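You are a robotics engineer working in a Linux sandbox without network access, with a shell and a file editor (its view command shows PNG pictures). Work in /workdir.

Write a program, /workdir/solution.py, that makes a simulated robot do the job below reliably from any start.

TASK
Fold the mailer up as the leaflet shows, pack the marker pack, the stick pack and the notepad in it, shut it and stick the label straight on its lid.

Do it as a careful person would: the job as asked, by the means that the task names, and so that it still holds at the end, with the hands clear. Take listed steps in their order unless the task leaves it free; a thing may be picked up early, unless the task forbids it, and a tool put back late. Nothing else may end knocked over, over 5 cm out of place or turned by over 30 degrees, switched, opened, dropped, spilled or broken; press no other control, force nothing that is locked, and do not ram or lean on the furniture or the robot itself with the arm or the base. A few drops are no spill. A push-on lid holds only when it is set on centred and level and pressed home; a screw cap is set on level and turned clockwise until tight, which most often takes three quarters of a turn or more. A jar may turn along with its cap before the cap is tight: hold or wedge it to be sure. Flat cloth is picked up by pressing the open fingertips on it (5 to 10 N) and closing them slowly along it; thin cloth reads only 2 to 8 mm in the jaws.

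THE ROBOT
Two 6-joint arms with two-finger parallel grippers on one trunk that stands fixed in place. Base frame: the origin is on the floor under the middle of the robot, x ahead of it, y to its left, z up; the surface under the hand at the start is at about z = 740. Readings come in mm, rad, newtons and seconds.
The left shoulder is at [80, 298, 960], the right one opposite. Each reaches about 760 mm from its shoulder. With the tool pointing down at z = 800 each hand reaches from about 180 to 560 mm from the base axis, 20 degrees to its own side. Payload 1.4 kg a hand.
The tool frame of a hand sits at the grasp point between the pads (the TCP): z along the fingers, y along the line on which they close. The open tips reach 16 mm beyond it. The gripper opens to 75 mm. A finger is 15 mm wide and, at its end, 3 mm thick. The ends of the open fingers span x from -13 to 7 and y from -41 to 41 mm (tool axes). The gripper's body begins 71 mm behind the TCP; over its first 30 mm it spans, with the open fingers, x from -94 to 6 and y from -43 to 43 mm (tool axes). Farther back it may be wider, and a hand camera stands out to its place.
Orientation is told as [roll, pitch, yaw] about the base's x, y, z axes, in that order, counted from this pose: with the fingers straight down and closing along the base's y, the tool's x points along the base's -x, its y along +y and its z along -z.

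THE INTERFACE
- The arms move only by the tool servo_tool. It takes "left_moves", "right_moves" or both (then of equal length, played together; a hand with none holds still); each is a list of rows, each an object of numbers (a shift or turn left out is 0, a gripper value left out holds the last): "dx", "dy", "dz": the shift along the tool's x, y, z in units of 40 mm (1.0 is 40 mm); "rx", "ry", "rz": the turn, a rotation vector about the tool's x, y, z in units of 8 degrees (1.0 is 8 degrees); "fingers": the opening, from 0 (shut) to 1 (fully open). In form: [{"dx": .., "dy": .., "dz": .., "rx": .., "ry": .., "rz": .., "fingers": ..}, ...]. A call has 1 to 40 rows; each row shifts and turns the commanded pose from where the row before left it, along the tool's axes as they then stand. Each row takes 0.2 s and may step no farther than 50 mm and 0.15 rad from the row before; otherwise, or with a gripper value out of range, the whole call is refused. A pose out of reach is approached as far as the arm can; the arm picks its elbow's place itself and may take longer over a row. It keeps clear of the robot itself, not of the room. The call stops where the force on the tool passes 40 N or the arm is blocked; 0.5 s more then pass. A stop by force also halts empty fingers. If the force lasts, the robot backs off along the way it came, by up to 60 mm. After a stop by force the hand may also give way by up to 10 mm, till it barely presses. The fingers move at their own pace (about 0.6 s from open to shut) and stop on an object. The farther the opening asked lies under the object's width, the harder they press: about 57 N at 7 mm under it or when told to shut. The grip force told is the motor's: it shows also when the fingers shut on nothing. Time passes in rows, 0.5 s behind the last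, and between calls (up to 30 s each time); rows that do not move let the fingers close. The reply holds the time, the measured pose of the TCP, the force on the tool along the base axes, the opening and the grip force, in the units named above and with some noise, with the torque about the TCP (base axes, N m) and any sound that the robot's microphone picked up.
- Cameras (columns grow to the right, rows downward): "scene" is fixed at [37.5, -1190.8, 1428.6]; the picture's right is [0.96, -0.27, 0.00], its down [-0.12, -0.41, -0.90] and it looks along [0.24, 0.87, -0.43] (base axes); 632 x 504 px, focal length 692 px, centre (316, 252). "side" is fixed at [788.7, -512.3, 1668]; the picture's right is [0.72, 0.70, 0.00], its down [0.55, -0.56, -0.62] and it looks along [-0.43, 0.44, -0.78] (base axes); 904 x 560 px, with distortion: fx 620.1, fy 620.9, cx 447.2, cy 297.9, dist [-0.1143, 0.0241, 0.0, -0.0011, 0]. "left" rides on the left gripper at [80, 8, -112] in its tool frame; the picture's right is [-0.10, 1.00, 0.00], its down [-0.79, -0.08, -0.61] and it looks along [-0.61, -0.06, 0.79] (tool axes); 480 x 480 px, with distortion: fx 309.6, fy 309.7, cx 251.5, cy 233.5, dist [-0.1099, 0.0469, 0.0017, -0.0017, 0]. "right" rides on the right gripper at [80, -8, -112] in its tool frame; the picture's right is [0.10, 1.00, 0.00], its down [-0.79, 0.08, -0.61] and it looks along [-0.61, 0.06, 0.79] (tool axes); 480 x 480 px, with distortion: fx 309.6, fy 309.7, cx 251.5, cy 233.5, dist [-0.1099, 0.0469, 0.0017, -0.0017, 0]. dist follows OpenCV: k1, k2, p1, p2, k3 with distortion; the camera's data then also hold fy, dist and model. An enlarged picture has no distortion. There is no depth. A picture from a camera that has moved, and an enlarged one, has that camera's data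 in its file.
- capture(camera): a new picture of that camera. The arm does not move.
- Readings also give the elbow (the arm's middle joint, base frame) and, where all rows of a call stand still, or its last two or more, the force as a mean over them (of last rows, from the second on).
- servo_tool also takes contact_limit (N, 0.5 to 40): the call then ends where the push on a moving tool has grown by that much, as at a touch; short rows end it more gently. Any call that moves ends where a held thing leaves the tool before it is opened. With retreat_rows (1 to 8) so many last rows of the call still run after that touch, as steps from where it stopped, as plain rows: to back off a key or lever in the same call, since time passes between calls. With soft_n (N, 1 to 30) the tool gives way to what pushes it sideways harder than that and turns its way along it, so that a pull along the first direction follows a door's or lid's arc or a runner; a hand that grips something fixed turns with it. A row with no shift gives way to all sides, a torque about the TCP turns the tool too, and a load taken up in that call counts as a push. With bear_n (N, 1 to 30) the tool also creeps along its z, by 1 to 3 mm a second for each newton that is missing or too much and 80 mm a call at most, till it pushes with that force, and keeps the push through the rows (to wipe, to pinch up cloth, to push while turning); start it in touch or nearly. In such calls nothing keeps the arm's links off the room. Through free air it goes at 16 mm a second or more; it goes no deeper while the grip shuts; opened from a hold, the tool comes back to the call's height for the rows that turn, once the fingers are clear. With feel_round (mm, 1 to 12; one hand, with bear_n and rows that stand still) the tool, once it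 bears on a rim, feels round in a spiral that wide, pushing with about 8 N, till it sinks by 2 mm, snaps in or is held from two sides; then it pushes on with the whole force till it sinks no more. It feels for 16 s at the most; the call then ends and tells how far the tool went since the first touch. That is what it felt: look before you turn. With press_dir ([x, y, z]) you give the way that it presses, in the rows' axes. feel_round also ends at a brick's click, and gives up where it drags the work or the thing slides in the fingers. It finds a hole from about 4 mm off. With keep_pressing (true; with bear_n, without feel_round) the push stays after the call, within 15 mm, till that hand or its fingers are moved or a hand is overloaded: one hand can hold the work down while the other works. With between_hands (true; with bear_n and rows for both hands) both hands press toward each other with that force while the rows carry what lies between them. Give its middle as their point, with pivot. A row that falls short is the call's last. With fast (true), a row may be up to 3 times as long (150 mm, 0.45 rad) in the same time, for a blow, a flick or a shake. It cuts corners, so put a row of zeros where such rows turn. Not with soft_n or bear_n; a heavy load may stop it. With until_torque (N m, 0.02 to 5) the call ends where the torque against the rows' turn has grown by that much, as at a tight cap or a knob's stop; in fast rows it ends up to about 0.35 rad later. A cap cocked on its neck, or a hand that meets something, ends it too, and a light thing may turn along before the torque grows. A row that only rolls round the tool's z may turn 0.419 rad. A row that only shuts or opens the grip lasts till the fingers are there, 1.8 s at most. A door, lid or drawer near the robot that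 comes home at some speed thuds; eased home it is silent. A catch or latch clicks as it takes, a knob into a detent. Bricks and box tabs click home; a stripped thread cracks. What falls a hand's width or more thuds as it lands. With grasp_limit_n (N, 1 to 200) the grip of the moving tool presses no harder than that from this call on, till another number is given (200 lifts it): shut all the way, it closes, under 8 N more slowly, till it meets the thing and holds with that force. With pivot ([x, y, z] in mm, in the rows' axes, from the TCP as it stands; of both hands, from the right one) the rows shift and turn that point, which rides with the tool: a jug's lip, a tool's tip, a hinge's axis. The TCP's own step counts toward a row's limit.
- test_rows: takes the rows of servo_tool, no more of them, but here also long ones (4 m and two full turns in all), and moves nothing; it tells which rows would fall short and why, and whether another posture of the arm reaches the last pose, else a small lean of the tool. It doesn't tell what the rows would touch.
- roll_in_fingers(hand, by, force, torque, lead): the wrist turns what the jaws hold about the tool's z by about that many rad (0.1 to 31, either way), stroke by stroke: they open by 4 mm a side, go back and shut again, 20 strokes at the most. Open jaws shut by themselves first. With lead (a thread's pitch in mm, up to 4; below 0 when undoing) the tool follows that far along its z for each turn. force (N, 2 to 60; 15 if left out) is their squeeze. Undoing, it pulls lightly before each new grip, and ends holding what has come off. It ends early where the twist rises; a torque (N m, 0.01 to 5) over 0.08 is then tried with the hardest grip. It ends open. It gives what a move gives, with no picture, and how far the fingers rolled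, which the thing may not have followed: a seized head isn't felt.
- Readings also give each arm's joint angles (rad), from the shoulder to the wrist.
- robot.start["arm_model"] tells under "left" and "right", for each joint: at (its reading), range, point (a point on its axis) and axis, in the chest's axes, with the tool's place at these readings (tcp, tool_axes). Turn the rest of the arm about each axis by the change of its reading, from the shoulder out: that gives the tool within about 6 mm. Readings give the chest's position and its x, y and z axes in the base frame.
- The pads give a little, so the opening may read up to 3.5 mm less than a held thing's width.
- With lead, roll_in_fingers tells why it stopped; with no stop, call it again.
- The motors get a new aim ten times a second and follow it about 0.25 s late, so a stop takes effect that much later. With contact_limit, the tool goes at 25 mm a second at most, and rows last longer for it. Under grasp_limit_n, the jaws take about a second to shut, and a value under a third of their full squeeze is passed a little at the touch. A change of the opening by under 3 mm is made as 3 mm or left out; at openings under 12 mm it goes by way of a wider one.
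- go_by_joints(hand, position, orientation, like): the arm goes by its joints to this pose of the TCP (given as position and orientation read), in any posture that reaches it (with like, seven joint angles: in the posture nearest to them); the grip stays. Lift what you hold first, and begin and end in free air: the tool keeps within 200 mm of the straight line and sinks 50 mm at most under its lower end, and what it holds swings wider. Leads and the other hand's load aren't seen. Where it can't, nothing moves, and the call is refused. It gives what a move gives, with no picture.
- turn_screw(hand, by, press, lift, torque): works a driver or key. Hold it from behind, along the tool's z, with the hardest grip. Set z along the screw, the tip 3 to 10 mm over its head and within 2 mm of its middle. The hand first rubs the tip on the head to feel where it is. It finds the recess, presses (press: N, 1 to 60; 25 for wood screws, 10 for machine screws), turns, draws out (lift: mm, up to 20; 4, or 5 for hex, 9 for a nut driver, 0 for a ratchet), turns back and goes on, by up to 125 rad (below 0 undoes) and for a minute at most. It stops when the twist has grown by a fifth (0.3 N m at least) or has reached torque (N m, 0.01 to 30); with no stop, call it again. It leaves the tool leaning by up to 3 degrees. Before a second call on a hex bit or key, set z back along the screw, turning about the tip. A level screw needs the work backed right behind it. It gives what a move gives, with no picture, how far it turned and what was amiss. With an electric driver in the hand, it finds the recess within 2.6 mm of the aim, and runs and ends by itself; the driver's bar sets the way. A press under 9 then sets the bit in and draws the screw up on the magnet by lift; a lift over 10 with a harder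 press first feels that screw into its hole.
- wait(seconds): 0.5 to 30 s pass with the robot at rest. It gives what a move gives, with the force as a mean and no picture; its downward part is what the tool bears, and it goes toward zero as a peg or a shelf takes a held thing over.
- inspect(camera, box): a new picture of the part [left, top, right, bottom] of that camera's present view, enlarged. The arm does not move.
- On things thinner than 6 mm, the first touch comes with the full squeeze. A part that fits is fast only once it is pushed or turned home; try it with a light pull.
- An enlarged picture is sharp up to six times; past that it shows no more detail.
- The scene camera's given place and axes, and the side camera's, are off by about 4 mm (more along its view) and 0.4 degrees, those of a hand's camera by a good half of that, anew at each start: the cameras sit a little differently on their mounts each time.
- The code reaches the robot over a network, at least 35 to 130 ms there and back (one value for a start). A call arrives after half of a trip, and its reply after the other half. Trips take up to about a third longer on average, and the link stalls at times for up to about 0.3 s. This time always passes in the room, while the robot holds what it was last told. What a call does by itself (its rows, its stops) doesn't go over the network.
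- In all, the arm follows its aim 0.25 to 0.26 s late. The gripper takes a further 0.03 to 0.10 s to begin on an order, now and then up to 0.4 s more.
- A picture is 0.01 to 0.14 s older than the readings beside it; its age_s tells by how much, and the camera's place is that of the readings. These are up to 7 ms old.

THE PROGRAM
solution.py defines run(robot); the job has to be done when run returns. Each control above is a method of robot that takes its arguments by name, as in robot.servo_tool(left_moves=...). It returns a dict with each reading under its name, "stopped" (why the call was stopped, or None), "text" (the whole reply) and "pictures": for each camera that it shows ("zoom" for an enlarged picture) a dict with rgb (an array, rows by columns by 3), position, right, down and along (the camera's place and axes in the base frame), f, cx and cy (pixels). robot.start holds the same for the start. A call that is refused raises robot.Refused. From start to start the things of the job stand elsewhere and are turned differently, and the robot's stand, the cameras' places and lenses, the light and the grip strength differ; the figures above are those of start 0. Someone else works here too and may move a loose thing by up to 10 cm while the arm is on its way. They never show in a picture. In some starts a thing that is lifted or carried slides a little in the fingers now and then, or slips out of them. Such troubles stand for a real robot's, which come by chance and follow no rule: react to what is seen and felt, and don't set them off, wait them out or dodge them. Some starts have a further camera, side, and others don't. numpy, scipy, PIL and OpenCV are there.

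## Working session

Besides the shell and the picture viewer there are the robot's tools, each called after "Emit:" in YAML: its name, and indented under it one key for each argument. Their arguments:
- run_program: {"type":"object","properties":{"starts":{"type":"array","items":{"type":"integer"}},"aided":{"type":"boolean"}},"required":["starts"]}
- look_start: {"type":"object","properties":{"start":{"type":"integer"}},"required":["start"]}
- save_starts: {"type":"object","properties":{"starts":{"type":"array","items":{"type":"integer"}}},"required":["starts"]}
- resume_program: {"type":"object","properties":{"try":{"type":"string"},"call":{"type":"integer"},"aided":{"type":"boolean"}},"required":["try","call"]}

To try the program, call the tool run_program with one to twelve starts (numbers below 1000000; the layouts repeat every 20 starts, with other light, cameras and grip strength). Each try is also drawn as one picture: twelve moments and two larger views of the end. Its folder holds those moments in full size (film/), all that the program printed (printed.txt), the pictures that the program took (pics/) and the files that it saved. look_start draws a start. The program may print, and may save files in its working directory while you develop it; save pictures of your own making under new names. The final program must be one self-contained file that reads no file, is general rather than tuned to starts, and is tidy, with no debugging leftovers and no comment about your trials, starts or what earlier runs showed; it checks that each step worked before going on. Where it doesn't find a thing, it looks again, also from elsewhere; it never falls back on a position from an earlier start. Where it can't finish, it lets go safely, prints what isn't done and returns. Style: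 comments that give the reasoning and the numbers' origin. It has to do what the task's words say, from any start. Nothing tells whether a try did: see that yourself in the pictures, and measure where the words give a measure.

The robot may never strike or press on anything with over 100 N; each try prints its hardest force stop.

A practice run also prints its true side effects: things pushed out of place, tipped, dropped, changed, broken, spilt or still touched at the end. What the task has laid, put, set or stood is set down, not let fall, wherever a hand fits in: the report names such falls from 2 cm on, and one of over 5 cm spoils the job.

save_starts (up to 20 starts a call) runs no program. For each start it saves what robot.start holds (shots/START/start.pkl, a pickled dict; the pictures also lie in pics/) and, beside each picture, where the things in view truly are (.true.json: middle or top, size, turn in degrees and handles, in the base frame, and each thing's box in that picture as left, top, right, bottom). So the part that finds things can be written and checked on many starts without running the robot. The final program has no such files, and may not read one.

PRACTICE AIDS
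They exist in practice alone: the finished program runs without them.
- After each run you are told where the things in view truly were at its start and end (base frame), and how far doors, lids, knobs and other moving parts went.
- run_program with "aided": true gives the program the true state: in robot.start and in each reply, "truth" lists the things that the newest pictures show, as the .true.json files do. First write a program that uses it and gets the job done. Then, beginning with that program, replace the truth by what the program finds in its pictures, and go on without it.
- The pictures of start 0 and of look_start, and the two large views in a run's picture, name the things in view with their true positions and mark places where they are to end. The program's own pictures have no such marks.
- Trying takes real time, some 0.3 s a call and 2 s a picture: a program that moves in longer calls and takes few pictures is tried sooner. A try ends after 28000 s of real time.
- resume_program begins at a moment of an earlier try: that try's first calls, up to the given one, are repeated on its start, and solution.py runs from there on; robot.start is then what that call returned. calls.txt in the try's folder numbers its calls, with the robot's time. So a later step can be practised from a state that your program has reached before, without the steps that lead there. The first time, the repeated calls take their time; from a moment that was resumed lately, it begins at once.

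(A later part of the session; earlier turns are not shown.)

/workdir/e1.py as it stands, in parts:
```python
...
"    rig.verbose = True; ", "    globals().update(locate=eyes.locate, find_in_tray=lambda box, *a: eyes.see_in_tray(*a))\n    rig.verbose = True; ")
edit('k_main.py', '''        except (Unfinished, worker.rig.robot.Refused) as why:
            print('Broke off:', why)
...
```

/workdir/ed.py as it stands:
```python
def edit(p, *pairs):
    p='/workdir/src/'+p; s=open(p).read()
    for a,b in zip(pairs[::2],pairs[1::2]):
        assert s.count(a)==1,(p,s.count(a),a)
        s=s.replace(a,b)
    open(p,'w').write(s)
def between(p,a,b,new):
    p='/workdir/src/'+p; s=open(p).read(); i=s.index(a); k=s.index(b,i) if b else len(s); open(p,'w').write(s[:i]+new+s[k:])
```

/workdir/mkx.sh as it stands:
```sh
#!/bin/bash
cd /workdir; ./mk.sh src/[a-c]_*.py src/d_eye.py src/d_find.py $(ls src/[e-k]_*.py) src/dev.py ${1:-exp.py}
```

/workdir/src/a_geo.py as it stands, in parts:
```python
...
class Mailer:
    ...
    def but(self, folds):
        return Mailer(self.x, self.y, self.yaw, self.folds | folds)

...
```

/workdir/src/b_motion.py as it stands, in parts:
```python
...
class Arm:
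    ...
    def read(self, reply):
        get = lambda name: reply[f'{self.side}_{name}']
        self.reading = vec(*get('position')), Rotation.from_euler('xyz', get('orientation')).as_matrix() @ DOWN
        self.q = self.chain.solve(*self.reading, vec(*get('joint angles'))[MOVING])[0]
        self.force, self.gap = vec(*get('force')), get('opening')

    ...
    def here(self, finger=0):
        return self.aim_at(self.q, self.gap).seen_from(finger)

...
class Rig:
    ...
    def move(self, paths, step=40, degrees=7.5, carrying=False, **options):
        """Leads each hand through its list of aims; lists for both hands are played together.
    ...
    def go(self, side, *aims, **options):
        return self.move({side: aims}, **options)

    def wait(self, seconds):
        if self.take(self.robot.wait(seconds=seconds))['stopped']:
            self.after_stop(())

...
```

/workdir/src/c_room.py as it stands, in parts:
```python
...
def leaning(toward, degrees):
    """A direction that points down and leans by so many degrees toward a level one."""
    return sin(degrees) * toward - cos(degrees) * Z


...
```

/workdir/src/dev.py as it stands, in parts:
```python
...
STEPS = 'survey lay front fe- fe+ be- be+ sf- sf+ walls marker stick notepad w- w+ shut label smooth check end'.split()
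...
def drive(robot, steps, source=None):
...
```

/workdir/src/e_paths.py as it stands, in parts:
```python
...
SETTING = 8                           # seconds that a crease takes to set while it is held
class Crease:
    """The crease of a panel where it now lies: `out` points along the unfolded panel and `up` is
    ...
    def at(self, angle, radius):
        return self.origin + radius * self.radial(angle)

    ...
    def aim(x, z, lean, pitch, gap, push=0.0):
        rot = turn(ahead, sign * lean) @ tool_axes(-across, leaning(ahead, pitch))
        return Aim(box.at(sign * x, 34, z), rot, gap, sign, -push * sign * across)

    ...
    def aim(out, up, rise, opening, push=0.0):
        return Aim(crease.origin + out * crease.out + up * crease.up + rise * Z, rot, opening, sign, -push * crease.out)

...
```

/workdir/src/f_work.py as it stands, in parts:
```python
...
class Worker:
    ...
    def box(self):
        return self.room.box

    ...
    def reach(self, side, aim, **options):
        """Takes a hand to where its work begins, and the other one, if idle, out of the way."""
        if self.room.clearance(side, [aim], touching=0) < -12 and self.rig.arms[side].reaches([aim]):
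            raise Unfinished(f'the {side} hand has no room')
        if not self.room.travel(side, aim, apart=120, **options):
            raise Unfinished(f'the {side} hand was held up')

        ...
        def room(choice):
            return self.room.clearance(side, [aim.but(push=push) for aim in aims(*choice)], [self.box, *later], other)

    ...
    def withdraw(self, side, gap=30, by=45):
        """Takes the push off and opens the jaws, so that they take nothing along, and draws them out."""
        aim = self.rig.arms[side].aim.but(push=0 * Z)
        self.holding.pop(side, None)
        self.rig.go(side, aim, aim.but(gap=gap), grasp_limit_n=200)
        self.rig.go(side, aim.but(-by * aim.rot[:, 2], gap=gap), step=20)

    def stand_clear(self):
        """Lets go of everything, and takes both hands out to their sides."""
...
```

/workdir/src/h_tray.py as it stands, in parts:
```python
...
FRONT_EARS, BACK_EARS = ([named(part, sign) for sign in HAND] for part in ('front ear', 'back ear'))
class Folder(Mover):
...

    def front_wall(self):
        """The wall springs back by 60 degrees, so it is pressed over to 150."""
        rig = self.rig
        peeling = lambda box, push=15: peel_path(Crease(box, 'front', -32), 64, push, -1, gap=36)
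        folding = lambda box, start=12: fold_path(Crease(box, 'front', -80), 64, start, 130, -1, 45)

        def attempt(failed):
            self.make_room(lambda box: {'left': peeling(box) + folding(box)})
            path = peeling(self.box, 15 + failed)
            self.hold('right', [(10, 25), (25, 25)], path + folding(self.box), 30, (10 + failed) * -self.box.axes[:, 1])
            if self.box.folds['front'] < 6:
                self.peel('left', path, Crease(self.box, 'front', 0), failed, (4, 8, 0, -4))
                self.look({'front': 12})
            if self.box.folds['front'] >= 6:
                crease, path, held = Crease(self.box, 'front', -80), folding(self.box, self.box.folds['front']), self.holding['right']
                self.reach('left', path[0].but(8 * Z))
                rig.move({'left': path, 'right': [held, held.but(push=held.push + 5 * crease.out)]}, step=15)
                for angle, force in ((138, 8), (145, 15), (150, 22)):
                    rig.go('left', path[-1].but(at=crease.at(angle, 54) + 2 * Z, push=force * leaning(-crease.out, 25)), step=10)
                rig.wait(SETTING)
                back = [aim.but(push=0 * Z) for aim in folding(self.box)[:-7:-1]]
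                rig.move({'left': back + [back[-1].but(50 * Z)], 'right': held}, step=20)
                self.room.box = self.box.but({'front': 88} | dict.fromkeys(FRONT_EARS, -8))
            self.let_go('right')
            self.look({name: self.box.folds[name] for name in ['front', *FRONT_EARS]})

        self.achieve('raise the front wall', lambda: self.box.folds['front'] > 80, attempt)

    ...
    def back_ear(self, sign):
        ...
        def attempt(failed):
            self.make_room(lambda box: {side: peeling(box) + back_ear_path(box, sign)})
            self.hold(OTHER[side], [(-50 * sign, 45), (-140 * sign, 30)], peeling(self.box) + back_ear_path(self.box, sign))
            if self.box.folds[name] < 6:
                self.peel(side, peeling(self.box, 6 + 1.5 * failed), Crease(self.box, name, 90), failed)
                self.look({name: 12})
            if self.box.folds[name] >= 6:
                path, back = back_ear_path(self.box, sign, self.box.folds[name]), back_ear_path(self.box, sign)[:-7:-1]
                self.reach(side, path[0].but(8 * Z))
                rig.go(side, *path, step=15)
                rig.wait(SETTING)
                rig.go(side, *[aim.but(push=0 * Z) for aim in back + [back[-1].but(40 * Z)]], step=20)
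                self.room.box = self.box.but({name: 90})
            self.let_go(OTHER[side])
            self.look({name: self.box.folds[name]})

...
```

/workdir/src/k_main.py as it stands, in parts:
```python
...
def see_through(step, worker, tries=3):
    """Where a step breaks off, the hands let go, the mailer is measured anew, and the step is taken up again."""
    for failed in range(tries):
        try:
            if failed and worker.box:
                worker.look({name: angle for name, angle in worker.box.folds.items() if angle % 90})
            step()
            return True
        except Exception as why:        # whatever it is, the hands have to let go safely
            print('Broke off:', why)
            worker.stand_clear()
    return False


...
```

```bash
cd /workdir && python3 - <<'P'
exec(open('ed.py').read())
edit('h_tray.py', '''                crease, path, held = Crease(self.box, 'front', -80), folding(self.box, self.box.folds['front']), self.holding['right']
                self.reach('left', path[0].but(8 * Z))
                rig.move({'left': path, 'right': [held, held.but(push=held.push + 5 * crease.out)]}, step=15)
                for angle, force in ((138, 8), (145, 15), (150, 22)):
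                    rig.go('left', path[-1].but(at=crease.at(angle, 54) + 2 * Z, push=force * leaning(-crease.out, 25)), step=10)
                rig.wait(SETTING)
                back = [aim.but(push=0 * Z) for aim in folding(self.box)[:-7:-1]]
                rig.move({'left': back + [back[-1].but(50 * Z)], 'right': held}, step=20)
                self.room.box = self.box.but({'front': 88} | dict.fromkeys(FRONT_EARS, -8))
''', '''                crease, held = Crease(self.box, 'front', -80), self.holding['right']
                path = [aim.but(failed * Z) for aim in folding(self.box, self.box.folds['front'])]
                self.reach('left', path[0].but(8 * Z))
                rig.move({'left': path, 'right': [held, held.but(push=held.push + 5 * crease.out)]}, step=15)
                if self.got_near('left', path[-1]):
                    for angle, force in ((138, 8), (145, 15), (150, 22)):
                        rig.go('left', path[-1].but(at=crease.at(angle, 54) + 2 * Z, push=force * leaning(-crease.out, 25)), step=10)
                    rig.wait(SETTING)
                    back = [aim.but(push=0 * Z) for aim in folding(self.box)[:-7:-1]]
                    rig.move({'left': back + [back[-1].but(50 * Z)], 'right': held}, step=20)
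                    self.room.box = self.box.but({'front': 88} | dict.fromkeys(FRONT_EARS, -8))
''', '''                self.reach(side, path[0].but(8 * Z))
                rig.go(side, *path, step=15)
                rig.wait(SETTING)
                rig.go(side, *[aim.but(push=0 * Z) for aim in back + [back[-1].but(40 * Z)]], step=20)
                self.room.box = self.box.but({name: 90})
''', '''                self.reach(side, path[0].but(8 * Z))
                rig.go(side, *[aim.but(failed / 2 * Z) for aim in path], step=15)
                if self.got_near(side, path[-1]):
                    rig.wait(SETTING)
                    rig.go(side, *[aim.but(push=0 * Z) for aim in back + [back[-1].but(40 * Z)]], step=20)
                    self.room.box = self.box.but({name: 90})
''', '''    def front_wall(self):
''', '''    def got_near(self, side, aim):
        """Tells whether a hand has come to the end of its stroke; one that was stopped on the way draws back."""
        arm = self.rig.arms[side]
        near = np.linalg.norm(arm.here(aim.finger).at - aim.at) < 35
        if not near:
            self.withdraw(side, arm.aim.gap)
        return near

    def front_wall(self):
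''')
edit('k_main.py', '''            print('Broke off:', why)
            worker.stand_clear()
''', '''            print('Broke off:', why)
            with contextlib.suppress(worker.rig.robot.Refused):
                worker.stand_clear()
''')
P
cat > exp.py <<'P'
def run(robot):
    drive(robot, STEPS)
P
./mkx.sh
```

```text
built
```

Emit:
run_program:
  starts: [142,122,174,158,160,161,163,164,165,166,167,168]
  aided: true

```text
start 142: the program ran to its end; ended at 1778 s after 924 calls; force stops 0; side effects: none; picture: runs/122_start142/film.png
truly, at the start (base frame, mm): mailer middle [383.0, 50.0, 741.0], turned -91.0 degrees; marker pack middle [549.0, 373.0, 750.0], turned 176.0 degrees; mailer inside top [387.0, 50.0, 743.0], turned -91.0 degrees; stick pack middle [503.0, 534.0, 750.0], turned -147.0 degrees; notepad middle [352.0, 505.0, 749.0], turned 48.0 degrees; label middle [478.0, -359.0, 815.0], turned -59.0 degrees; mailer left inner wall middle [386.0, 257.0, 741.0], turned to 0.0 degrees (shut 90.0, open 0.0); mailer left wall top middle [385.0, 221.0, 741.0], turned to 0.0 degrees (shut 90.0, open 0.0); label feeder middle [513.0, -338.0, 777.0], turned -59.0 degrees; mailer left front ear middle [290.0, 180.0, 741.0], turned to -0.0 degrees (shut 90.0, open 0.0); mailer left outer wall middle [385.0, 186.0, 741.0], turned to 0.0 degrees (shut 90.0, open 0.0); mailer right inner wall middle [380.0, -158.0, 741.0], turned to 0.0 degrees (shut 90.0, open 0.0); mailer left back ear middle [480.0, 177.0, 741.0], turned to 0.0 degrees (shut 90.0, open 0.0); mailer right wall top middle [380.0, -122.0, 741.0], turned to 0.0 degrees (shut 90.0, open 0.0); mailer right front ear middle [286.0, -78.0, 741.0], turned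 to -0.0 degrees (shut 90.0, open 0.0); mailer right outer wall middle [381.0, -86.0, 741.0], turned to 0.0 degrees (shut 90.0, open 0.0)
truly, at the end (base frame, mm): mailer middle [457.0, -29.0, 741.0], turned -80.0 degrees; marker pack middle [492.0, -32.0, 753.0], turned 99.0 degrees; mailer inside top [461.0, -29.0, 743.0], turned -80.0 degrees; stick pack middle [441.0, -37.0, 753.0], turned 99.0 degrees; notepad middle [458.0, -31.0, 773.0], turned -81.0 degrees; label middle [461.0, -51.0, 806.0], turned -79.0 degrees; label feeder middle [513.0, -338.0, 777.0], turned -59.0 degrees; mailer right front ear middle [439.0, -134.0, 773.0], turned to 89.6 degrees (shut 90.0, open 0.0); mailer right wall top middle [475.0, -128.0, 806.0], turned to 93.3 degrees (shut 90.0, open 0.0); mailer right outer wall middle [475.0, -131.0, 774.0], turned to 89.6 degrees (shut 90.0, open 0.0); mailer right inner wall middle [474.0, -124.0, 774.0], turned to 86.1 degrees (shut 90.0, open 0.0); mailer right lid wing middle [473.0, -117.0, 780.0], turned to 96.6 degrees (shut 90.0, open 0.0); mailer left wall top middle [440.0, 69.0, 806.0], turned to 93.1 degrees (shut 90.0, open 0.0); mailer left front ear middle [405.0, 63.0, 773.0], turned to 89.6 degrees (shut 90.0, open 0.0); mailer left outer wall middle [440.0, 73.0, 774.0], turned to 89.6 degrees (shut 90.0, open 0.0); mailer left inner wall middle [441.0, 66.0, 774.0], turned to 86.3 degrees (shut 90.0, open 0.0)
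truly, parts that move: mailer left inner wall turns from 90 (shut) to 0 (open) degrees: 0 at the start, 0 to 131.7 on the way, 86.3 at the end; mailer left wall top turns from 90 (shut) to 0 (open) degrees: 0 at the start, 0 to 93.9 on the way, 93.1 at the end; mailer left front ear turns from 90 (shut) to 0 (open) degrees: -0 at the start, -46 to 157.2 on the way, 89.6 at the end; mailer left outer wall turns from 90 (shut) to 0 (open) degrees: 0 at the start, 0 to 90.5 on the way, 89.6 at the end; mailer right inner wall turns from 90 (shut) to 0 (open) degrees: 0 at the start, 0 to 130.4 on the way, 86.1 at the end; mailer left back ear turns from 90 (shut) to 0 (open) degrees: 0 at the start, 0 to 158.9 on the way, 89.6 at the end; mailer right wall top turns from 90 (shut) to 0 (open) degrees: 0 at the start, 0 to 94 on the way, 93.3 at the end; mailer right front ear turns from 90 (shut) to 0 (open) degrees: -0 at the start, -46 to 157.1 on the way, 89.6 at the end

start 122: the program ran to its end; ended at 1922 s after 957 calls; force stops 1, the hardest at 62 N; side effects: none; picture: runs/122_start122/film.png
truly, at the start (base frame, mm): mailer middle [383.0, 50.0, 741.0], turned -91.0 degrees; marker pack middle [549.0, 373.0, 750.0], turned 176.0 degrees; mailer inside top [387.0, 50.0, 743.0], turned -91.0 degrees; stick pack middle [503.0, 534.0, 750.0], turned -147.0 degrees; notepad middle [352.0, 505.0, 749.0], turned 48.0 degrees; label middle [478.0, -359.0, 815.0], turned -59.0 degrees; label feeder middle [513.0, -338.0, 777.0], turned -59.0 degrees; mailer left front ear middle [290.0, 180.0, 741.0], turned to -0.0 degrees (shut 90.0, open 0.0); mailer left inner wall middle [386.0, 257.0, 741.0], turned to 0.0 degrees (shut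 90.0, open 0.0); mailer left wall top middle [385.0, 221.0, 741.0], turned to 0.0 degrees (shut 90.0, open 0.0); mailer right inner wall middle [380.0, -158.0, 741.0], turned to 0.0 degrees (shut 90.0, open 0.0); mailer left outer wall middle [385.0, 186.0, 741.0], turned to 0.0 degrees (shut 90.0, open 0.0); mailer right wall top middle [380.0, -122.0, 741.0], turned to 0.0 degrees (shut 90.0, open 0.0); mailer left back ear middle [480.0, 177.0, 741.0], turned to 0.0 degrees (shut 90.0, open 0.0); mailer front wall middle [287.0, 51.0, 741.0], turned to 0.0 degrees (shut 90.0, open 0.0); mailer right front ear middle [286.0, -78.0, 741.0], turned to -0.0 degrees (shut 90.0, open 0.0)
truly, at the end (base frame, mm): mailer middle [454.0, -26.0, 741.0], turned -80.0 degrees; marker pack middle [487.0, -24.0, 753.0], turned 101.0 degrees; mailer inside top [458.0, -26.0, 743.0], turned -80.0 degrees; stick pack middle [435.0, -35.0, 753.0], turned 101.0 degrees; notepad middle [456.0, -25.0, 773.0], turned -81.0 degrees; label middle [455.0, -48.0, 806.0], turned -79.0 degrees; label feeder middle [513.0, -338.0, 777.0], turned -59.0 degrees; mailer right front ear middle [436.0, -131.0, 773.0], turned to 89.6 degrees (shut 90.0, open 0.0); mailer right wall top middle [471.0, -125.0, 806.0], turned to 93.0 degrees (shut 90.0, open 0.0); mailer right outer wall middle [471.0, -129.0, 774.0], turned to 89.6 degrees (shut 90.0, open 0.0); mailer right inner wall middle [470.0, -121.0, 774.0], turned to 86.4 degrees (shut 90.0, open 0.0); mailer right lid wing middle [470.0, -115.0, 780.0], turned to 94.0 degrees (shut 90.0, open 0.0); mailer left wall top middle [437.0, 72.0, 807.0], turned to 86.9 degrees (shut 90.0, open 0.0); mailer left front ear middle [402.0, 66.0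, 773.0], turned to 89.6 degrees (shut 90.0, open 0.0); mailer left outer wall middle [437.0, 76.0, 774.0], turned to 89.6 degrees (shut 90.0, open 0.0); mailer left inner wall middle [438.0, 69.0, 775.0], turned to 92.5 degrees (shut 90.0, open 0.0)
truly, parts that move: mailer left front ear turns from 90 (shut) to 0 (open) degrees: -0 at the start, -56.8 to 157.1 on the way, 89.6 at the end; mailer left inner wall turns from 90 (shut) to 0 (open) degrees: 0 at the start, 0 to 130.5 on the way, 92.5 at the end; mailer left wall top turns from 90 (shut) to 0 (open) degrees: 0 at the start, 0 to 88.5 on the way, 86.9 at the end; mailer right inner wall turns from 90 (shut) to 0 (open) degrees: 0 at the start, 0 to 131.1 on the way, 86.4 at the end; mailer left outer wall turns from 90 (shut) to 0 (open) degrees: 0 at the start, 0 to 90.5 on the way, 89.6 at the end; mailer right wall top turns from 90 (shut) to 0 (open) degrees: 0 at the start, 0 to 93.9 on the way, 93 at the end; mailer left back ear turns from 90 (shut) to 0 (open) degrees: 0 at the start, 0 to 160.2 on the way, 89.6 at the end; mailer front wall turns from 90 (shut) to 0 (open) degrees: 0 at the start, 0 to 154.4 on the way, 89.4 at the end

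start 174: the program ran to its end; ended at 4562 s after 2155 calls; force stops 0; side effects: none; picture: runs/122_start174/film.png
truly, at the start (base frame, mm): mailer middle [448.0, 75.0, 741.0], turned -79.0 degrees; marker pack middle [699.0, 331.0, 750.0], turned -55.0 degrees; mailer inside top [451.0, 76.0, 743.0], turned -79.0 degrees; stick pack middle [575.0, 340.0, 750.0], turned -163.0 degrees; notepad middle [391.0, 382.0, 749.0], turned -98.0 degrees; label middle [639.0, -242.0, 815.0], turned -122.0 degrees; mailer front wall middle [353.0, 57.0, 741.0], turned to 0.0 degrees (shut 90.0, open 0.0); mailer right front ear middle [379.0, -69.0, 741.0], turned to -0.0 degrees (shut 90.0, open 0.0); mailer left front ear middle [329.0, 183.0, 741.0], turned to -0.0 degrees (shut 90.0, open 0.0); mailer left inner wall middle [408.0, 278.0, 741.0], turned to 0.0 degrees (shut 90.0, open 0.0); mailer left wall top middle [414.0, 244.0, 741.0], turned to 0.0 degrees (shut 90.0, open 0.0); mailer right outer wall middle [474.0, -58.0, 741.0], turned to 0.0 degrees (shut 90.0, open 0.0); mailer left outer wall middle [421.0, 209.0, 741.0], turned to 0.0 degrees (shut 90.0, open 0.0); mailer right wall top middle [481.0, -93.0, 741.0], turned to 0.0 degrees (shut 90.0, open 0.0); mailer right inner wall middle [488.0, -128.0, 741.0], turned to 0.0 degrees (shut 90.0, open 0.0); mailer left back ear middle [516.0, 220.0, 741.0], turned to 0.0 degrees (shut 90.0, open 0.0)
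truly, at the end (base frame, mm): mailer middle [434.0, 10.0, 741.0], turned -74.0 degrees; marker pack middle [459.0, 15.0, 753.0], turned -74.0 degrees; mailer inside top [438.0, 11.0, 743.0], turned -74.0 degrees; stick pack middle [401.0, 3.0, 753.0], turned 105.0 degrees; notepad middle [401.0, 1.0, 773.0], turned 104.0 degrees; label middle [639.0, -242.0, 815.0], turned -122.0 degrees; mailer left wall top middle [406.0, 106.0, 807.0], turned to 90.4 degrees (shut 90.0, open 0.0); mailer left lid wing middle [404.0, 97.0, 817.0], turned to 89.8 degrees (shut 90.0, open 0.0); mailer left front ear middle [373.0, 97.0, 772.0], turned to 89.6 degrees (shut 90.0, open 0.0); mailer left outer wall middle [406.0, 110.0, 774.0], turned to 89.6 degrees (shut 90.0, open 0.0); mailer left inner wall middle [408.0, 103.0, 774.0], turned to 89.0 degrees (shut 90.0, open 0.0); mailer right front ear middle [427.0, -96.0, 772.0], turned to 89.6 degrees (shut 90.0, open 0.0); mailer left back ear middle [440.0, 116.0, 772.0], turned to 89.6 degrees (shut 90.0, open 0.0); mailer right lid wing middle [454.0, -77.0, 817.0], turned to 96.0 degrees (shut 90.0, open 0.0); mailer right wall top middle [461.0, -87.0, 806.0], turned to 91.7 degrees (shut 90.0, open 0.0); mailer tuck flap middle [364.0, -10.0, 857.0], turned to 52.6 degrees (shut 90.0, open 0.0)
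truly, parts that move: mailer front wall turns from 90 (shut) to 0 (open) degrees: 0 at the start, -0.2 to 148.6 on the way, 90.8 at the end; mailer right front ear turns from 90 (shut) to 0 (open) degrees: -0 at the start, -35 to 155.8 on the way, 89.6 at the end; mailer left front ear turns from 90 (shut) to 0 (open) degrees: -0 at the start, -35 to 157.6 on the way, 89.6 at the end; mailer left inner wall turns from 90 (shut) to 0 (open) degrees: 0 at the start, 0 to 127.2 on the way, 89 at the end; mailer left wall top turns from 90 (shut) to 0 (open) degrees: 0 at the start, -0.1 to 93.9 on the way, 90.4 at the end; mailer right outer wall turns from 90 (shut) to 0 (open) degrees: 0 at the start, 0 to 90.5 on the way, 89.6 at the end; mailer left outer wall turns from 90 (shut) to 0 (open) degrees: 0 at the start, 0 to 90.5 on the way, 89.6 at the end; mailer right wall top turns from 90 (shut) to 0 (open) degrees: 0 at the start, -0.3 to 94 on the way, 91.7 at the end

start 158: the program ran to its end; ended at 1797 s after 969 calls; force stops 0; side effects: none; picture: runs/122_start158/film.png
truly, at the start (base frame, mm): mailer middle [407.0, -6.0, 741.0], turned -97.0 degrees; marker pack middle [486.0, 372.0, 750.0], turned 124.0 degrees; mailer inside top [411.0, -7.0, 743.0], turned -97.0 degrees; stick pack middle [638.0, 286.0, 750.0], turned -115.0 degrees; notepad middle [339.0, 298.0, 749.0], turned -50.0 degrees; label middle [462.0, -426.0, 815.0], turned -115.0 degrees; mailer front wall middle [312.0, 5.0, 741.0], turned to 0.0 degrees (shut 90.0, open 0.0); mailer right front ear middle [298.0, -123.0, 741.0], turned to -0.0 degrees (shut 90.0, open 0.0); mailer right outer wall middle [392.0, -141.0, 741.0], turned to 0.0 degrees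 (shut 90.0, open 0.0); mailer right wall top middle [388.0, -177.0, 741.0], turned to 0.0 degrees (shut 90.0, open 0.0); mailer left front ear middle [327.0, 132.0, 741.0], turned to -0.0 degrees (shut 90.0, open 0.0); mailer right inner wall middle [384.0, -212.0, 741.0], turned to 0.0 degrees (shut 90.0, open 0.0); mailer left outer wall middle [423.0, 129.0, 741.0], turned to 0.0 degrees (shut 90.0, open 0.0); mailer back wall middle [504.0, -17.0, 741.0], turned to -0.0 degrees (shut 90.0, open 0.0); mailer right back ear middle [487.0, -145.0, 741.0], turned to 0.0 degrees (shut 90.0, open 0.0); mailer left wall top middle [427.0, 164.0, 741.0], turned to 0.0 degrees (shut 90.0, open 0.0)
truly, at the end (base frame, mm): mailer middle [441.0, 21.0, 741.0], turned -74.0 degrees; marker pack middle [473.0, 34.0, 753.0], turned 107.0 degrees; mailer inside top [445.0, 22.0, 743.0], turned -74.0 degrees; stick pack middle [426.0, 10.0, 753.0], turned 106.0 degrees; notepad middle [443.0, 15.0, 773.0], turned 106.0 degrees; label middle [444.0, 0.0, 806.0], turned -72.0 degrees; mailer left wall top middle [412.0, 117.0, 807.0], turned to 87.6 degrees (shut 90.0, open 0.0); label feeder middle [499.0, -443.0, 777.0], turned -115.0 degrees; mailer left front ear middle [378.0, 107.0, 773.0], turned to 89.6 degrees (shut 90.0, open 0.0); mailer left outer wall middle [411.0, 120.0, 774.0], turned to 89.6 degrees (shut 90.0, open 0.0); mailer left inner wall middle [413.0, 113.0, 775.0], turned to 91.8 degrees (shut 90.0, open 0.0); mailer left lid wing middle [416.0, 107.0, 780.0], turned to 95.6 degrees (shut 90.0, open 0.0); mailer left back ear middle [446.0, 127.0, 772.0], turned to 89.6 degrees (shut 90.0, open 0.0); mailer right front ear middle [435.0, -85.0, 773.0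], turned to 89.6 degrees (shut 90.0, open 0.0); mailer right wall top middle [469.0, -75.0, 806.0], turned to 92.0 degrees (shut 90.0, open 0.0); mailer right outer wall middle [470.0, -78.0, 774.0], turned to 89.6 degrees (shut 90.0, open 0.0)
truly, parts that move: mailer front wall turns from 90 (shut) to 0 (open) degrees: 0 at the start, 0 to 150.9 on the way, 89.3 at the end; mailer right front ear turns from 90 (shut) to 0 (open) degrees: -0 at the start, -44.1 to 156.4 on the way, 89.6 at the end; mailer right outer wall turns from 90 (shut) to 0 (open) degrees: 0 at the start, 0 to 90.5 on the way, 89.6 at the end; mailer right wall top turns from 90 (shut) to 0 (open) degrees: 0 at the start, -0.1 to 92.7 on the way, 92 at the end; mailer left front ear turns from 90 (shut) to 0 (open) degrees: -0 at the start, -44.1 to 157.5 on the way, 89.6 at the end; mailer right inner wall turns from 90 (shut) to 0 (open) degrees: 0 at the start, 0 to 128.3 on the way, 87.4 at the end; mailer left outer wall turns from 90 (shut) to 0 (open) degrees: 0 at the start, 0 to 90.5 on the way, 89.6 at the end; mailer back wall turns from 90 (shut) to 0 (open) degrees: -0 at the start, -0.1 to 91.2 on the way, 91.1 at the end

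start 160: the program ran to its end; ended at 1892 s after 1005 calls; force stops 0; side effects: none; picture: runs/122_start160/film.png
truly, at the start (base frame, mm): mailer middle [355.0, 52.0, 741.0], turned -175.0 degrees; marker pack middle [563.0, 260.0, 750.0], turned -115.0 degrees; mailer inside top [355.0, 48.0, 743.0], turned -175.0 degrees; stick pack middle [463.0, 258.0, 750.0], turned 108.0 degrees; notepad middle [357.0, 299.0, 749.0], turned -25.0 degrees; label middle [359.0, -420.0, 815.0], turned -77.0 degrees; mailer right back ear middle [234.0, -54.0, 741.0], turned to 0.0 degrees (shut 90.0, open 0.0); mailer front wall middle [346.0, 148.0, 741.0], turned to 0.0 degrees (shut 90.0, open 0.0); mailer right outer wall middle [219.0, 41.0, 741.0], turned to -0.0 degrees (shut 90.0, open 0.0); mailer back wall middle [363.0, -44.0, 741.0], turned to -0.0 degrees (shut 90.0, open 0.0); mailer right wall top middle [183.0, 37.0, 741.0], turned to -0.0 degrees (shut 90.0, open 0.0); mailer right lid wing middle [255.0, -150.0, 741.0], turned to 0.0 degrees (shut 90.0, open 0.0); mailer right inner wall middle [148.0, 35.0, 741.0], turned to -0.0 degrees (shut 90.0, open 0.0); mailer right front ear middle [218.0, 136.0, 741.0], turned to -0.0 degrees (shut 90.0, open 0.0); mailer left front ear middle [475.0, 158.0, 741.0], turned to -0.0 degrees (shut 90.0, open 0.0); mailer lid middle [371.0, -139.0, 741.0], turned to 0.0 degrees (shut 90.0, open 0.0)
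truly, at the end (base frame, mm): mailer middle [436.0, 6.0, 741.0], turned -74.0 degrees; marker pack middle [470.0, 20.0, 753.0], turned 104.0 degrees; mailer inside top [440.0, 7.0, 743.0], turned -74.0 degrees; stick pack middle [420.0, 1.0, 753.0], turned -75.0 degrees; notepad middle [440.0, 9.0, 773.0], turned -73.0 degrees; label middle [442.0, -13.0, 806.0], turned -74.0 degrees; label feeder middle [398.0, -411.0, 777.0], turned -77.0 degrees; mailer left wall top middle [408.0, 102.0, 806.0], turned to 93.2 degrees (shut 90.0, open 0.0); mailer left front ear middle [374.0, 92.0, 773.0], turned to 89.6 degrees (shut 90.0, open 0.0); mailer left outer wall middle [407.0, 105.0, 774.0], turned to 89.6 degrees (shut 90.0, open 0.0); mailer left inner wall middle [409.0, 99.0, 774.0], turned to 86.1 degrees (shut 90.0, open 0.0); mailer left lid wing middle [411.0, 93.0, 780.0], turned to 94.2 degrees (shut 90.0, open 0.0); mailer left back ear middle [441.0, 112.0, 772.0], turned to 89.6 degrees (shut 90.0, open 0.0); mailer right front ear middle [429.0, -100.0, 773.0], turned to 89.6 degrees (shut 90.0, open 0.0); mailer right wall top middle [463.0, -90.0, 806.0], turned to 93.3 degrees (shut 90.0, open 0.0); mailer right outer wall middle [464.0, -93.0, 774.0], turned to 89.6 degrees (shut 90.0, open 0.0)
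truly, parts that move: mailer right back ear turns from 90 (shut) to 0 (open) degrees: 0 at the start, 0 to 158.6 on the way, 89.6 at the end; mailer front wall turns from 90 (shut) to 0 (open) degrees: 0 at the start, 0 to 153.6 on the way, 89.4 at the end; mailer right outer wall turns from 90 (shut) to 0 (open) degrees: -0 at the start, -0 to 90.5 on the way, 89.6 at the end; mailer back wall turns from 90 (shut) to 0 (open) degrees: -0 at the start, -0 to 91 on the way, 90.8 at the end; mailer right wall top turns from 90 (shut) to 0 (open) degrees: -0 at the start, -0 to 93.9 on the way, 93.3 at the end; mailer right lid wing turns from 90 (shut) to 0 (open) degrees: 0 at the start, -0.4 to 157.3 on the way, 93.4 at the end; mailer right inner wall turns from 90 (shut) to 0 (open) degrees: -0 at the start, -0.2 to 131.7 on the way, 86.1 at the end; mailer right front ear turns from 90 (shut) to 0 (open) degrees: -0 at the start, -53.9 to 158.9 on the way, 89.6 at the end

start 161: the program ran to its end; ended at 2012 s after 1044 calls; force stops 0; side effects: none; picture: runs/122_start161/film.png
truly, at the start (base frame, mm): mailer middle [437.0, -112.0, 741.0], turned 2.0 degrees; marker pack middle [487.0, 335.0, 750.0], turned 25.0 degrees; mailer inside top [437.0, -108.0, 743.0], turned 2.0 degrees; stick pack middle [247.0, 209.0, 750.0], turned 148.0 degrees; notepad middle [266.0, 430.0, 749.0], turned -51.0 degrees; label middle [256.0, -389.0, 815.0], turned -79.0 degrees; mailer left outer wall middle [301.0, -117.0, 741.0], turned to 0.0 degrees (shut 90.0, open 0.0); mailer left wall top middle [265.0, -118.0, 741.0], turned to 0.0 degrees (shut 90.0, open 0.0); mailer left back ear middle [305.0, -21.0, 741.0], turned to 0.0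 degrees (shut 90.0, open 0.0); mailer left inner wall middle [230.0, -119.0, 741.0], turned to 0.0 degrees (shut 90.0, open 0.0); mailer left front ear middle [312.0, -211.0, 741.0], turned to -0.0 degrees (shut 90.0, open 0.0); mailer back wall middle [434.0, -15.0, 741.0], turned to -0.0 degrees (shut 90.0, open 0.0); mailer left lid wing middle [314.0, 77.0, 741.0], turned to 0.0 degrees (shut 90.0, open 0.0); mailer front wall middle [441.0, -208.0, 741.0], turned to 0.0 degrees (shut 90.0, open 0.0); mailer lid middle [430.0, 80.0, 741.0], turned to 0.0 degrees (shut 90.0, open 0.0); mailer tuck flap middle [427.0, 171.0, 741.0], turned to -0.0 degrees (shut 90.0, open 0.0)
truly, at the end (base frame, mm): mailer middle [449.0, 5.0, 741.0], turned -74.0 degrees; marker pack middle [481.0, 9.0, 753.0], turned -74.0 degrees; mailer inside top [453.0, 6.0, 743.0], turned -74.0 degrees; stick pack middle [430.0, -4.0, 753.0], turned 105.0 degrees; notepad middle [449.0, 8.0, 773.0], turned 107.0 degrees; label middle [456.0, -16.0, 806.0], turned -73.0 degrees; label feeder middle [296.0, -382.0, 777.0], turned -79.0 degrees; mailer left wall top middle [421.0, 101.0, 806.0], turned to 92.6 degrees (shut 90.0, open 0.0); mailer left front ear middle [386.0, 91.0, 773.0], turned to 89.6 degrees (shut 90.0, open 0.0); mailer left outer wall middle [420.0, 104.0, 774.0], turned to 89.6 degrees (shut 90.0, open 0.0); mailer left inner wall middle [422.0, 97.0, 774.0], turned to 86.8 degrees (shut 90.0, open 0.0); mailer left lid wing middle [424.0, 91.0, 780.0], turned to 96.0 degrees (shut 90.0, open 0.0); mailer left back ear middle [454.0, 111.0, 772.0], turned to 89.6 degrees (shut 90.0, open 0.0); mailer right front ear middle [443.0, -101.0, 773.0], turned to 89.6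 degrees (shut 90.0, open 0.0); mailer right wall top middle [477.0, -91.0, 806.0], turned to 92.6 degrees (shut 90.0, open 0.0); mailer right outer wall middle [478.0, -94.0, 774.0], turned to 89.6 degrees (shut 90.0, open 0.0)
truly, parts that move: mailer left outer wall turns from 90 (shut) to 0 (open) degrees: 0 at the start, 0 to 90.5 on the way, 89.6 at the end; mailer left wall top turns from 90 (shut) to 0 (open) degrees: 0 at the start, 0 to 93.7 on the way, 92.6 at the end; mailer left back ear turns from 90 (shut) to 0 (open) degrees: 0 at the start, 0 to 159.2 on the way, 89.6 at the end; mailer left inner wall turns from 90 (shut) to 0 (open) degrees: 0 at the start, 0 to 130 on the way, 86.8 at the end; mailer left front ear turns from 90 (shut) to 0 (open) degrees: -0 at the start, -49.6 to 156.9 on the way, 89.6 at the end; mailer back wall turns from 90 (shut) to 0 (open) degrees: -0 at the start, -0.1 to 91 on the way, 91 at the end; mailer left lid wing turns from 90 (shut) to 0 (open) degrees: 0 at the start, 0 to 163.1 on the way, 96 at the end; mailer front wall turns from 90 (shut) to 0 (open) degrees: 0 at the start, 0 to 152.4 on the way, 89.4 at the end

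start 163: the program ran to its end; ended at 2043 s after 1057 calls; force stops 1, the hardest at 40 N; side effects: none; picture: runs/122_start163/film.png
truly, at the start (base frame, mm): mailer middle [466.0, -85.0, 741.0], turned -114.0 degrees; marker pack middle [701.0, 332.0, 750.0], turned 63.0 degrees; mailer inside top [469.0, -87.0, 743.0], turned -114.0 degrees; stick pack middle [558.0, 290.0, 750.0], turned 19.0 degrees; notepad middle [425.0, 200.0, 749.0], turned 117.0 degrees; label middle [405.0, -471.0, 815.0], turned -52.0 degrees; mailer right front ear middle [327.0, -165.0, 741.0], turned to -0.0 degrees (shut 90.0, open 0.0); mailer front wall middle [378.0, -46.0, 741.0], turned to 0.0 degrees (shut 90.0, open 0.0); mailer right outer wall middle [411.0, -210.0, 741.0], turned to 0.0 degrees (shut 90.0, open 0.0); mailer right wall top middle [396.0, -242.0, 741.0], turned to 0.0 degrees (shut 90.0, open 0.0); mailer right inner wall middle [382.0, -275.0, 741.0], turned to 0.0 degrees (shut 90.0, open 0.0); mailer left front ear middle [430.0, 71.0, 741.0], turned to -0.0 degrees (shut 90.0, open 0.0); mailer right back ear middle [501.0, -241.0, 741.0], turned to 0.0 degrees (shut 90.0, open 0.0); mailer back wall middle [554.0, -124.0, 741.0], turned to -0.0 degrees (shut 90.0, open 0.0); mailer left outer wall middle [520.0, 39.0, 741.0], turned to 0.0 degrees (shut 90.0, open 0.0); mailer left wall top middle [535.0, 72.0, 741.0], turned to 0.0 degrees (shut 90.0, open 0.0)
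truly, at the end (base frame, mm): mailer middle [444.0, 22.0, 741.0], turned -74.0 degrees; marker pack middle [479.0, 31.0, 753.0], turned -72.0 degrees; mailer inside top [448.0, 23.0, 743.0], turned -74.0 degrees; stick pack middle [428.0, 15.0, 753.0], turned -76.0 degrees; notepad middle [444.0, 20.0, 773.0], turned -74.0 degrees; label middle [453.0, -3.0, 806.0], turned -72.0 degrees; label feeder middle [437.0, -447.0, 777.0], turned -52.0 degrees; mailer left wall top middle [416.0, 118.0, 807.0], turned to 86.9 degrees (shut 90.0, open 0.0); mailer left front ear middle [381.0, 108.0, 773.0], turned to 89.6 degrees (shut 90.0, open 0.0); mailer left outer wall middle [415.0, 122.0, 774.0], turned to 89.6 degrees (shut 90.0, open 0.0); mailer left inner wall middle [417.0, 115.0, 775.0], turned to 92.4 degrees (shut 90.0, open 0.0); mailer left lid wing middle [419.0, 108.0, 780.0], turned to 95.4 degrees (shut 90.0, open 0.0); mailer left back ear middle [449.0, 128.0, 772.0], turned to 89.6 degrees (shut 90.0, open 0.0); mailer right front ear middle [438.0, -84.0, 773.0], turned to 89.6 degrees (shut 90.0, open 0.0); mailer right wall top middle [472.0, -74.0, 807.0], turned to 87.8 degrees (shut 90.0, open 0.0); mailer right outer wall middle [473.0, -77.0, 774.0], turned to 89.6 degrees (shut 90.0, open 0.0)
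truly, parts that move: mailer right front ear turns from 90 (shut) to 0 (open) degrees: -0 at the start, -43.7 to 156.6 on the way, 89.6 at the end; mailer front wall turns from 90 (shut) to 0 (open) degrees: 0 at the start, 0 to 150.8 on the way, 89.4 at the end; mailer right outer wall turns from 90 (shut) to 0 (open) degrees: 0 at the start, 0 to 90.5 on the way, 89.6 at the end; mailer right wall top turns from 90 (shut) to 0 (open) degrees: 0 at the start, 0 to 89.2 on the way, 87.8 at the end; mailer right inner wall turns from 90 (shut) to 0 (open) degrees: 0 at the start, 0 to 130.4 on the way, 91.6 at the end; mailer left front ear turns from 90 (shut) to 0 (open) degrees: -0 at the start, -43.7 to 157 on the way, 89.6 at the end; mailer right back ear turns from 90 (shut) to 0 (open) degrees: 0 at the start, 0 to 158.6 on the way, 89.6 at the end; mailer back wall turns from 90 (shut) to 0 (open) degrees: -0 at the start, -0 to 91.2 on the way, 91 at the end

start 164: the program ran to its end; ended at 2158 s after 1099 calls; force stops 2, the hardest at 48 N; side effects: none; picture: runs/122_start164/film.png
truly, at the start (base frame, mm): mailer middle [413.0, 218.0, 741.0], turned -141.0 degrees; marker pack middle [323.0, 533.0, 750.0], turned -141.0 degrees; mailer inside top [415.0, 215.0, 743.0], turned -141.0 degrees; stick pack middle [453.0, 467.0, 750.0], turned -58.0 degrees; notepad middle [234.0, 398.0, 749.0], turned -104.0 degrees; label middle [385.0, -205.0, 815.0], turned -102.0 degrees; mailer right inner wall middle [252.0, 87.0, 741.0], turned to 0.0 degrees (shut 90.0, open 0.0); mailer right wall top middle [280.0, 109.0, 741.0], turned to 0.0 degrees (shut 90.0, open 0.0); mailer right back ear middle [373.0, 63.0, 741.0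], turned to 0.0 degrees (shut 90.0, open 0.0); mailer right outer wall middle [307.0, 132.0, 741.0], turned to 0.0 degrees (shut 90.0, open 0.0); mailer front wall middle [352.0, 292.0, 741.0], turned to 0.0 degrees (shut 90.0, open 0.0); mailer right front ear middle [253.0, 210.0, 741.0], turned to -0.0 degrees (shut 90.0, open 0.0); mailer right lid wing middle [445.0, -5.0, 741.0], turned to 0.0 degrees (shut 90.0, open 0.0); mailer left front ear middle [452.0, 373.0, 741.0], turned to -0.0 degrees (shut 90.0, open 0.0); mailer back wall middle [474.0, 143.0, 741.0], turned to -0.0 degrees (shut 90.0, open 0.0); label feeder middle [425.0, -214.0, 777.0], turned -102.0 degrees
truly, at the end (base frame, mm): mailer middle [442.0, 13.0, 741.0], turned -80.0 degrees; marker pack middle [476.0, 15.0, 753.0], turned 100.0 degrees; mailer inside top [446.0, 14.0, 743.0], turned -80.0 degrees; stick pack middle [424.0, 11.0, 753.0], turned -81.0 degrees; notepad middle [443.0, 18.0, 773.0], turned -80.0 degrees; label middle [449.0, -3.0, 806.0], turned -80.0 degrees; label feeder middle [425.0, -214.0, 777.0], turned -101.0 degrees; mailer left wall top middle [426.0, 112.0, 807.0], turned to 87.8 degrees (shut 90.0, open 0.0); mailer left front ear middle [391.0, 106.0, 773.0], turned to 89.6 degrees (shut 90.0, open 0.0); mailer left outer wall middle [425.0, 115.0, 774.0], turned to 89.6 degrees (shut 90.0, open 0.0); mailer left inner wall middle [426.0, 108.0, 775.0], turned to 91.6 degrees (shut 90.0, open 0.0); mailer left lid wing middle [428.0, 102.0, 780.0], turned to 95.1 degrees (shut 90.0, open 0.0); mailer left back ear middle [460.0, 118.0, 772.0], turned to 89.6 degrees (shut 90.0, open 0.0); mailer right front ear middle [424.0, -91.0, 773.0], turned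 to 89.6 degrees (shut 90.0, open 0.0); mailer right wall top middle [459.0, -85.0, 806.0], turned to 93.4 degrees (shut 90.0, open 0.0); mailer right outer wall middle [460.0, -89.0, 774.0], turned to 89.6 degrees (shut 90.0, open 0.0)
truly, parts that move: mailer right inner wall turns from 90 (shut) to 0 (open) degrees: 0 at the start, 0 to 130.5 on the way, 86 at the end; mailer right wall top turns from 90 (shut) to 0 (open) degrees: 0 at the start, -0.2 to 94 on the way, 93.4 at the end; mailer right back ear turns from 90 (shut) to 0 (open) degrees: 0 at the start, 0 to 159.4 on the way, 89.6 at the end; mailer right outer wall turns from 90 (shut) to 0 (open) degrees: 0 at the start, 0 to 90.5 on the way, 89.6 at the end; mailer front wall turns from 90 (shut) to 0 (open) degrees: 0 at the start, 0 to 151.4 on the way, 89.4 at the end; mailer right front ear turns from 90 (shut) to 0 (open) degrees: -0 at the start, -46.1 to 157.5 on the way, 89.6 at the end; mailer right lid wing turns from 90 (shut) to 0 (open) degrees: 0 at the start, 0 to 160.7 on the way, 95.1 at the end; mailer left front ear turns from 90 (shut) to 0 (open) degrees: -0 at the start, -46.1 to 158.1 on the way, 89.6 at the end

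start 165: the program ran to its end; ended at 1914 s after 980 calls; force stops 0; side effects: none; picture: runs/122_start165/film.png
truly, at the start (base frame, mm): mailer middle [448.0, 91.0, 741.0], turned -113.0 degrees; marker pack middle [561.0, 557.0, 750.0], turned 20.0 degrees; mailer inside top [452.0, 90.0, 743.0], turned -113.0 degrees; stick pack middle [541.0, 455.0, 750.0], turned 9.0 degrees; notepad middle [684.0, 229.0, 749.0], turned -54.0 degrees; label middle [489.0, -236.0, 815.0], turned -95.0 degrees; mailer left front ear middle [412.0, 247.0, 741.0], turned to -0.0 degrees (shut 90.0, open 0.0); mailer left inner wall middle [531.0, 281.0, 741.0], turned to 0.0 degrees (shut 90.0, open 0.0); mailer left wall top middle [517.0, 249.0, 741.0], turned to 0.0 degrees (shut 90.0, open 0.0); mailer left outer wall middle [502.0, 216.0, 741.0], turned to 0.0 degrees (shut 90.0, open 0.0); label feeder middle [529.0, -239.0, 777.0], turned -95.0 degrees; mailer front wall middle [360.0, 129.0, 741.0], turned to 0.0 degrees (shut 90.0, open 0.0); mailer right inner wall middle [366.0, -99.0, 741.0], turned to 0.0 degrees (shut 90.0, open 0.0); mailer left back ear middle [587.0, 172.0, 741.0], turned to 0.0 degrees (shut 90.0, open 0.0); mailer right wall top middle [380.0, -67.0, 741.0], turned to 0.0 degrees (shut 90.0, open 0.0); mailer right outer wall middle [394.0, -34.0, 741.0], turned to 0.0 degrees (shut 90.0, open 0.0)
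truly, at the end (base frame, mm): mailer middle [441.0, 26.0, 741.0], turned -73.0 degrees; marker pack middle [478.0, 22.0, 753.0], turned -76.0 degrees; mailer inside top [445.0, 27.0, 743.0], turned -73.0 degrees; stick pack middle [424.0, 13.0, 753.0], turned -77.0 degrees; notepad middle [439.0, 25.0, 773.0], turned -73.0 degrees; label middle [445.0, 7.0, 806.0], turned -71.0 degrees; mailer left wall top middle [412.0, 122.0, 807.0], turned to 87.1 degrees (shut 90.0, open 0.0); mailer left front ear middle [378.0, 112.0, 773.0], turned to 89.6 degrees (shut 90.0, open 0.0); mailer left outer wall middle [411.0, 125.0, 774.0], turned to 89.6 degrees (shut 90.0, open 0.0); mailer left inner wall middle [413.0, 118.0, 775.0], turned to 92.3 degrees (shut 90.0, open 0.0); mailer left lid wing middle [415.0, 112.0, 780.0], turned to 94.3 degrees (shut 90.0, open 0.0); mailer left back ear middle [445.0, 132.0, 772.0], turned to 89.6 degrees (shut 90.0, open 0.0); label feeder middle [529.0, -239.0, 777.0], turned -95.0 degrees; mailer right front ear middle [436.0, -80.0, 773.0], turned to 89.6 degrees (shut 90.0, open 0.0); mailer right wall top middle [470.0, -70.0, 806.0], turned to 93.1 degrees (shut 90.0, open 0.0); mailer right outer wall middle [471.0, -73.0, 774.0], turned to 89.6 degrees (shut 90.0, open 0.0)
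truly, parts that move: mailer left front ear turns from 90 (shut) to 0 (open) degrees: -0 at the start, -40 to 157.3 on the way, 89.6 at the end; mailer left inner wall turns from 90 (shut) to 0 (open) degrees: 0 at the start, 0 to 130.2 on the way, 92.3 at the end; mailer left wall top turns from 90 (shut) to 0 (open) degrees: 0 at the start, 0 to 88.9 on the way, 87.1 at the end; mailer left outer wall turns from 90 (shut) to 0 (open) degrees: 0 at the start, 0 to 90.5 on the way, 89.6 at the end; mailer front wall turns from 90 (shut) to 0 (open) degrees: 0 at the start, 0 to 149.9 on the way, 89.3 at the end; mailer right inner wall turns from 90 (shut) to 0 (open) degrees: 0 at the start, 0 to 132.9 on the way, 86.2 at the end; mailer left back ear turns from 90 (shut) to 0 (open) degrees: 0 at the start, 0 to 156.1 on the way, 89.6 at the end; mailer right wall top turns from 90 (shut) to 0 (open) degrees: 0 at the start, -0.1 to 94 on the way, 93.1 at the end

start 166: the program ran to its end; ended at 1877 s after 950 calls; force stops 0; side effects: none; picture: runs/122_start166/film.png
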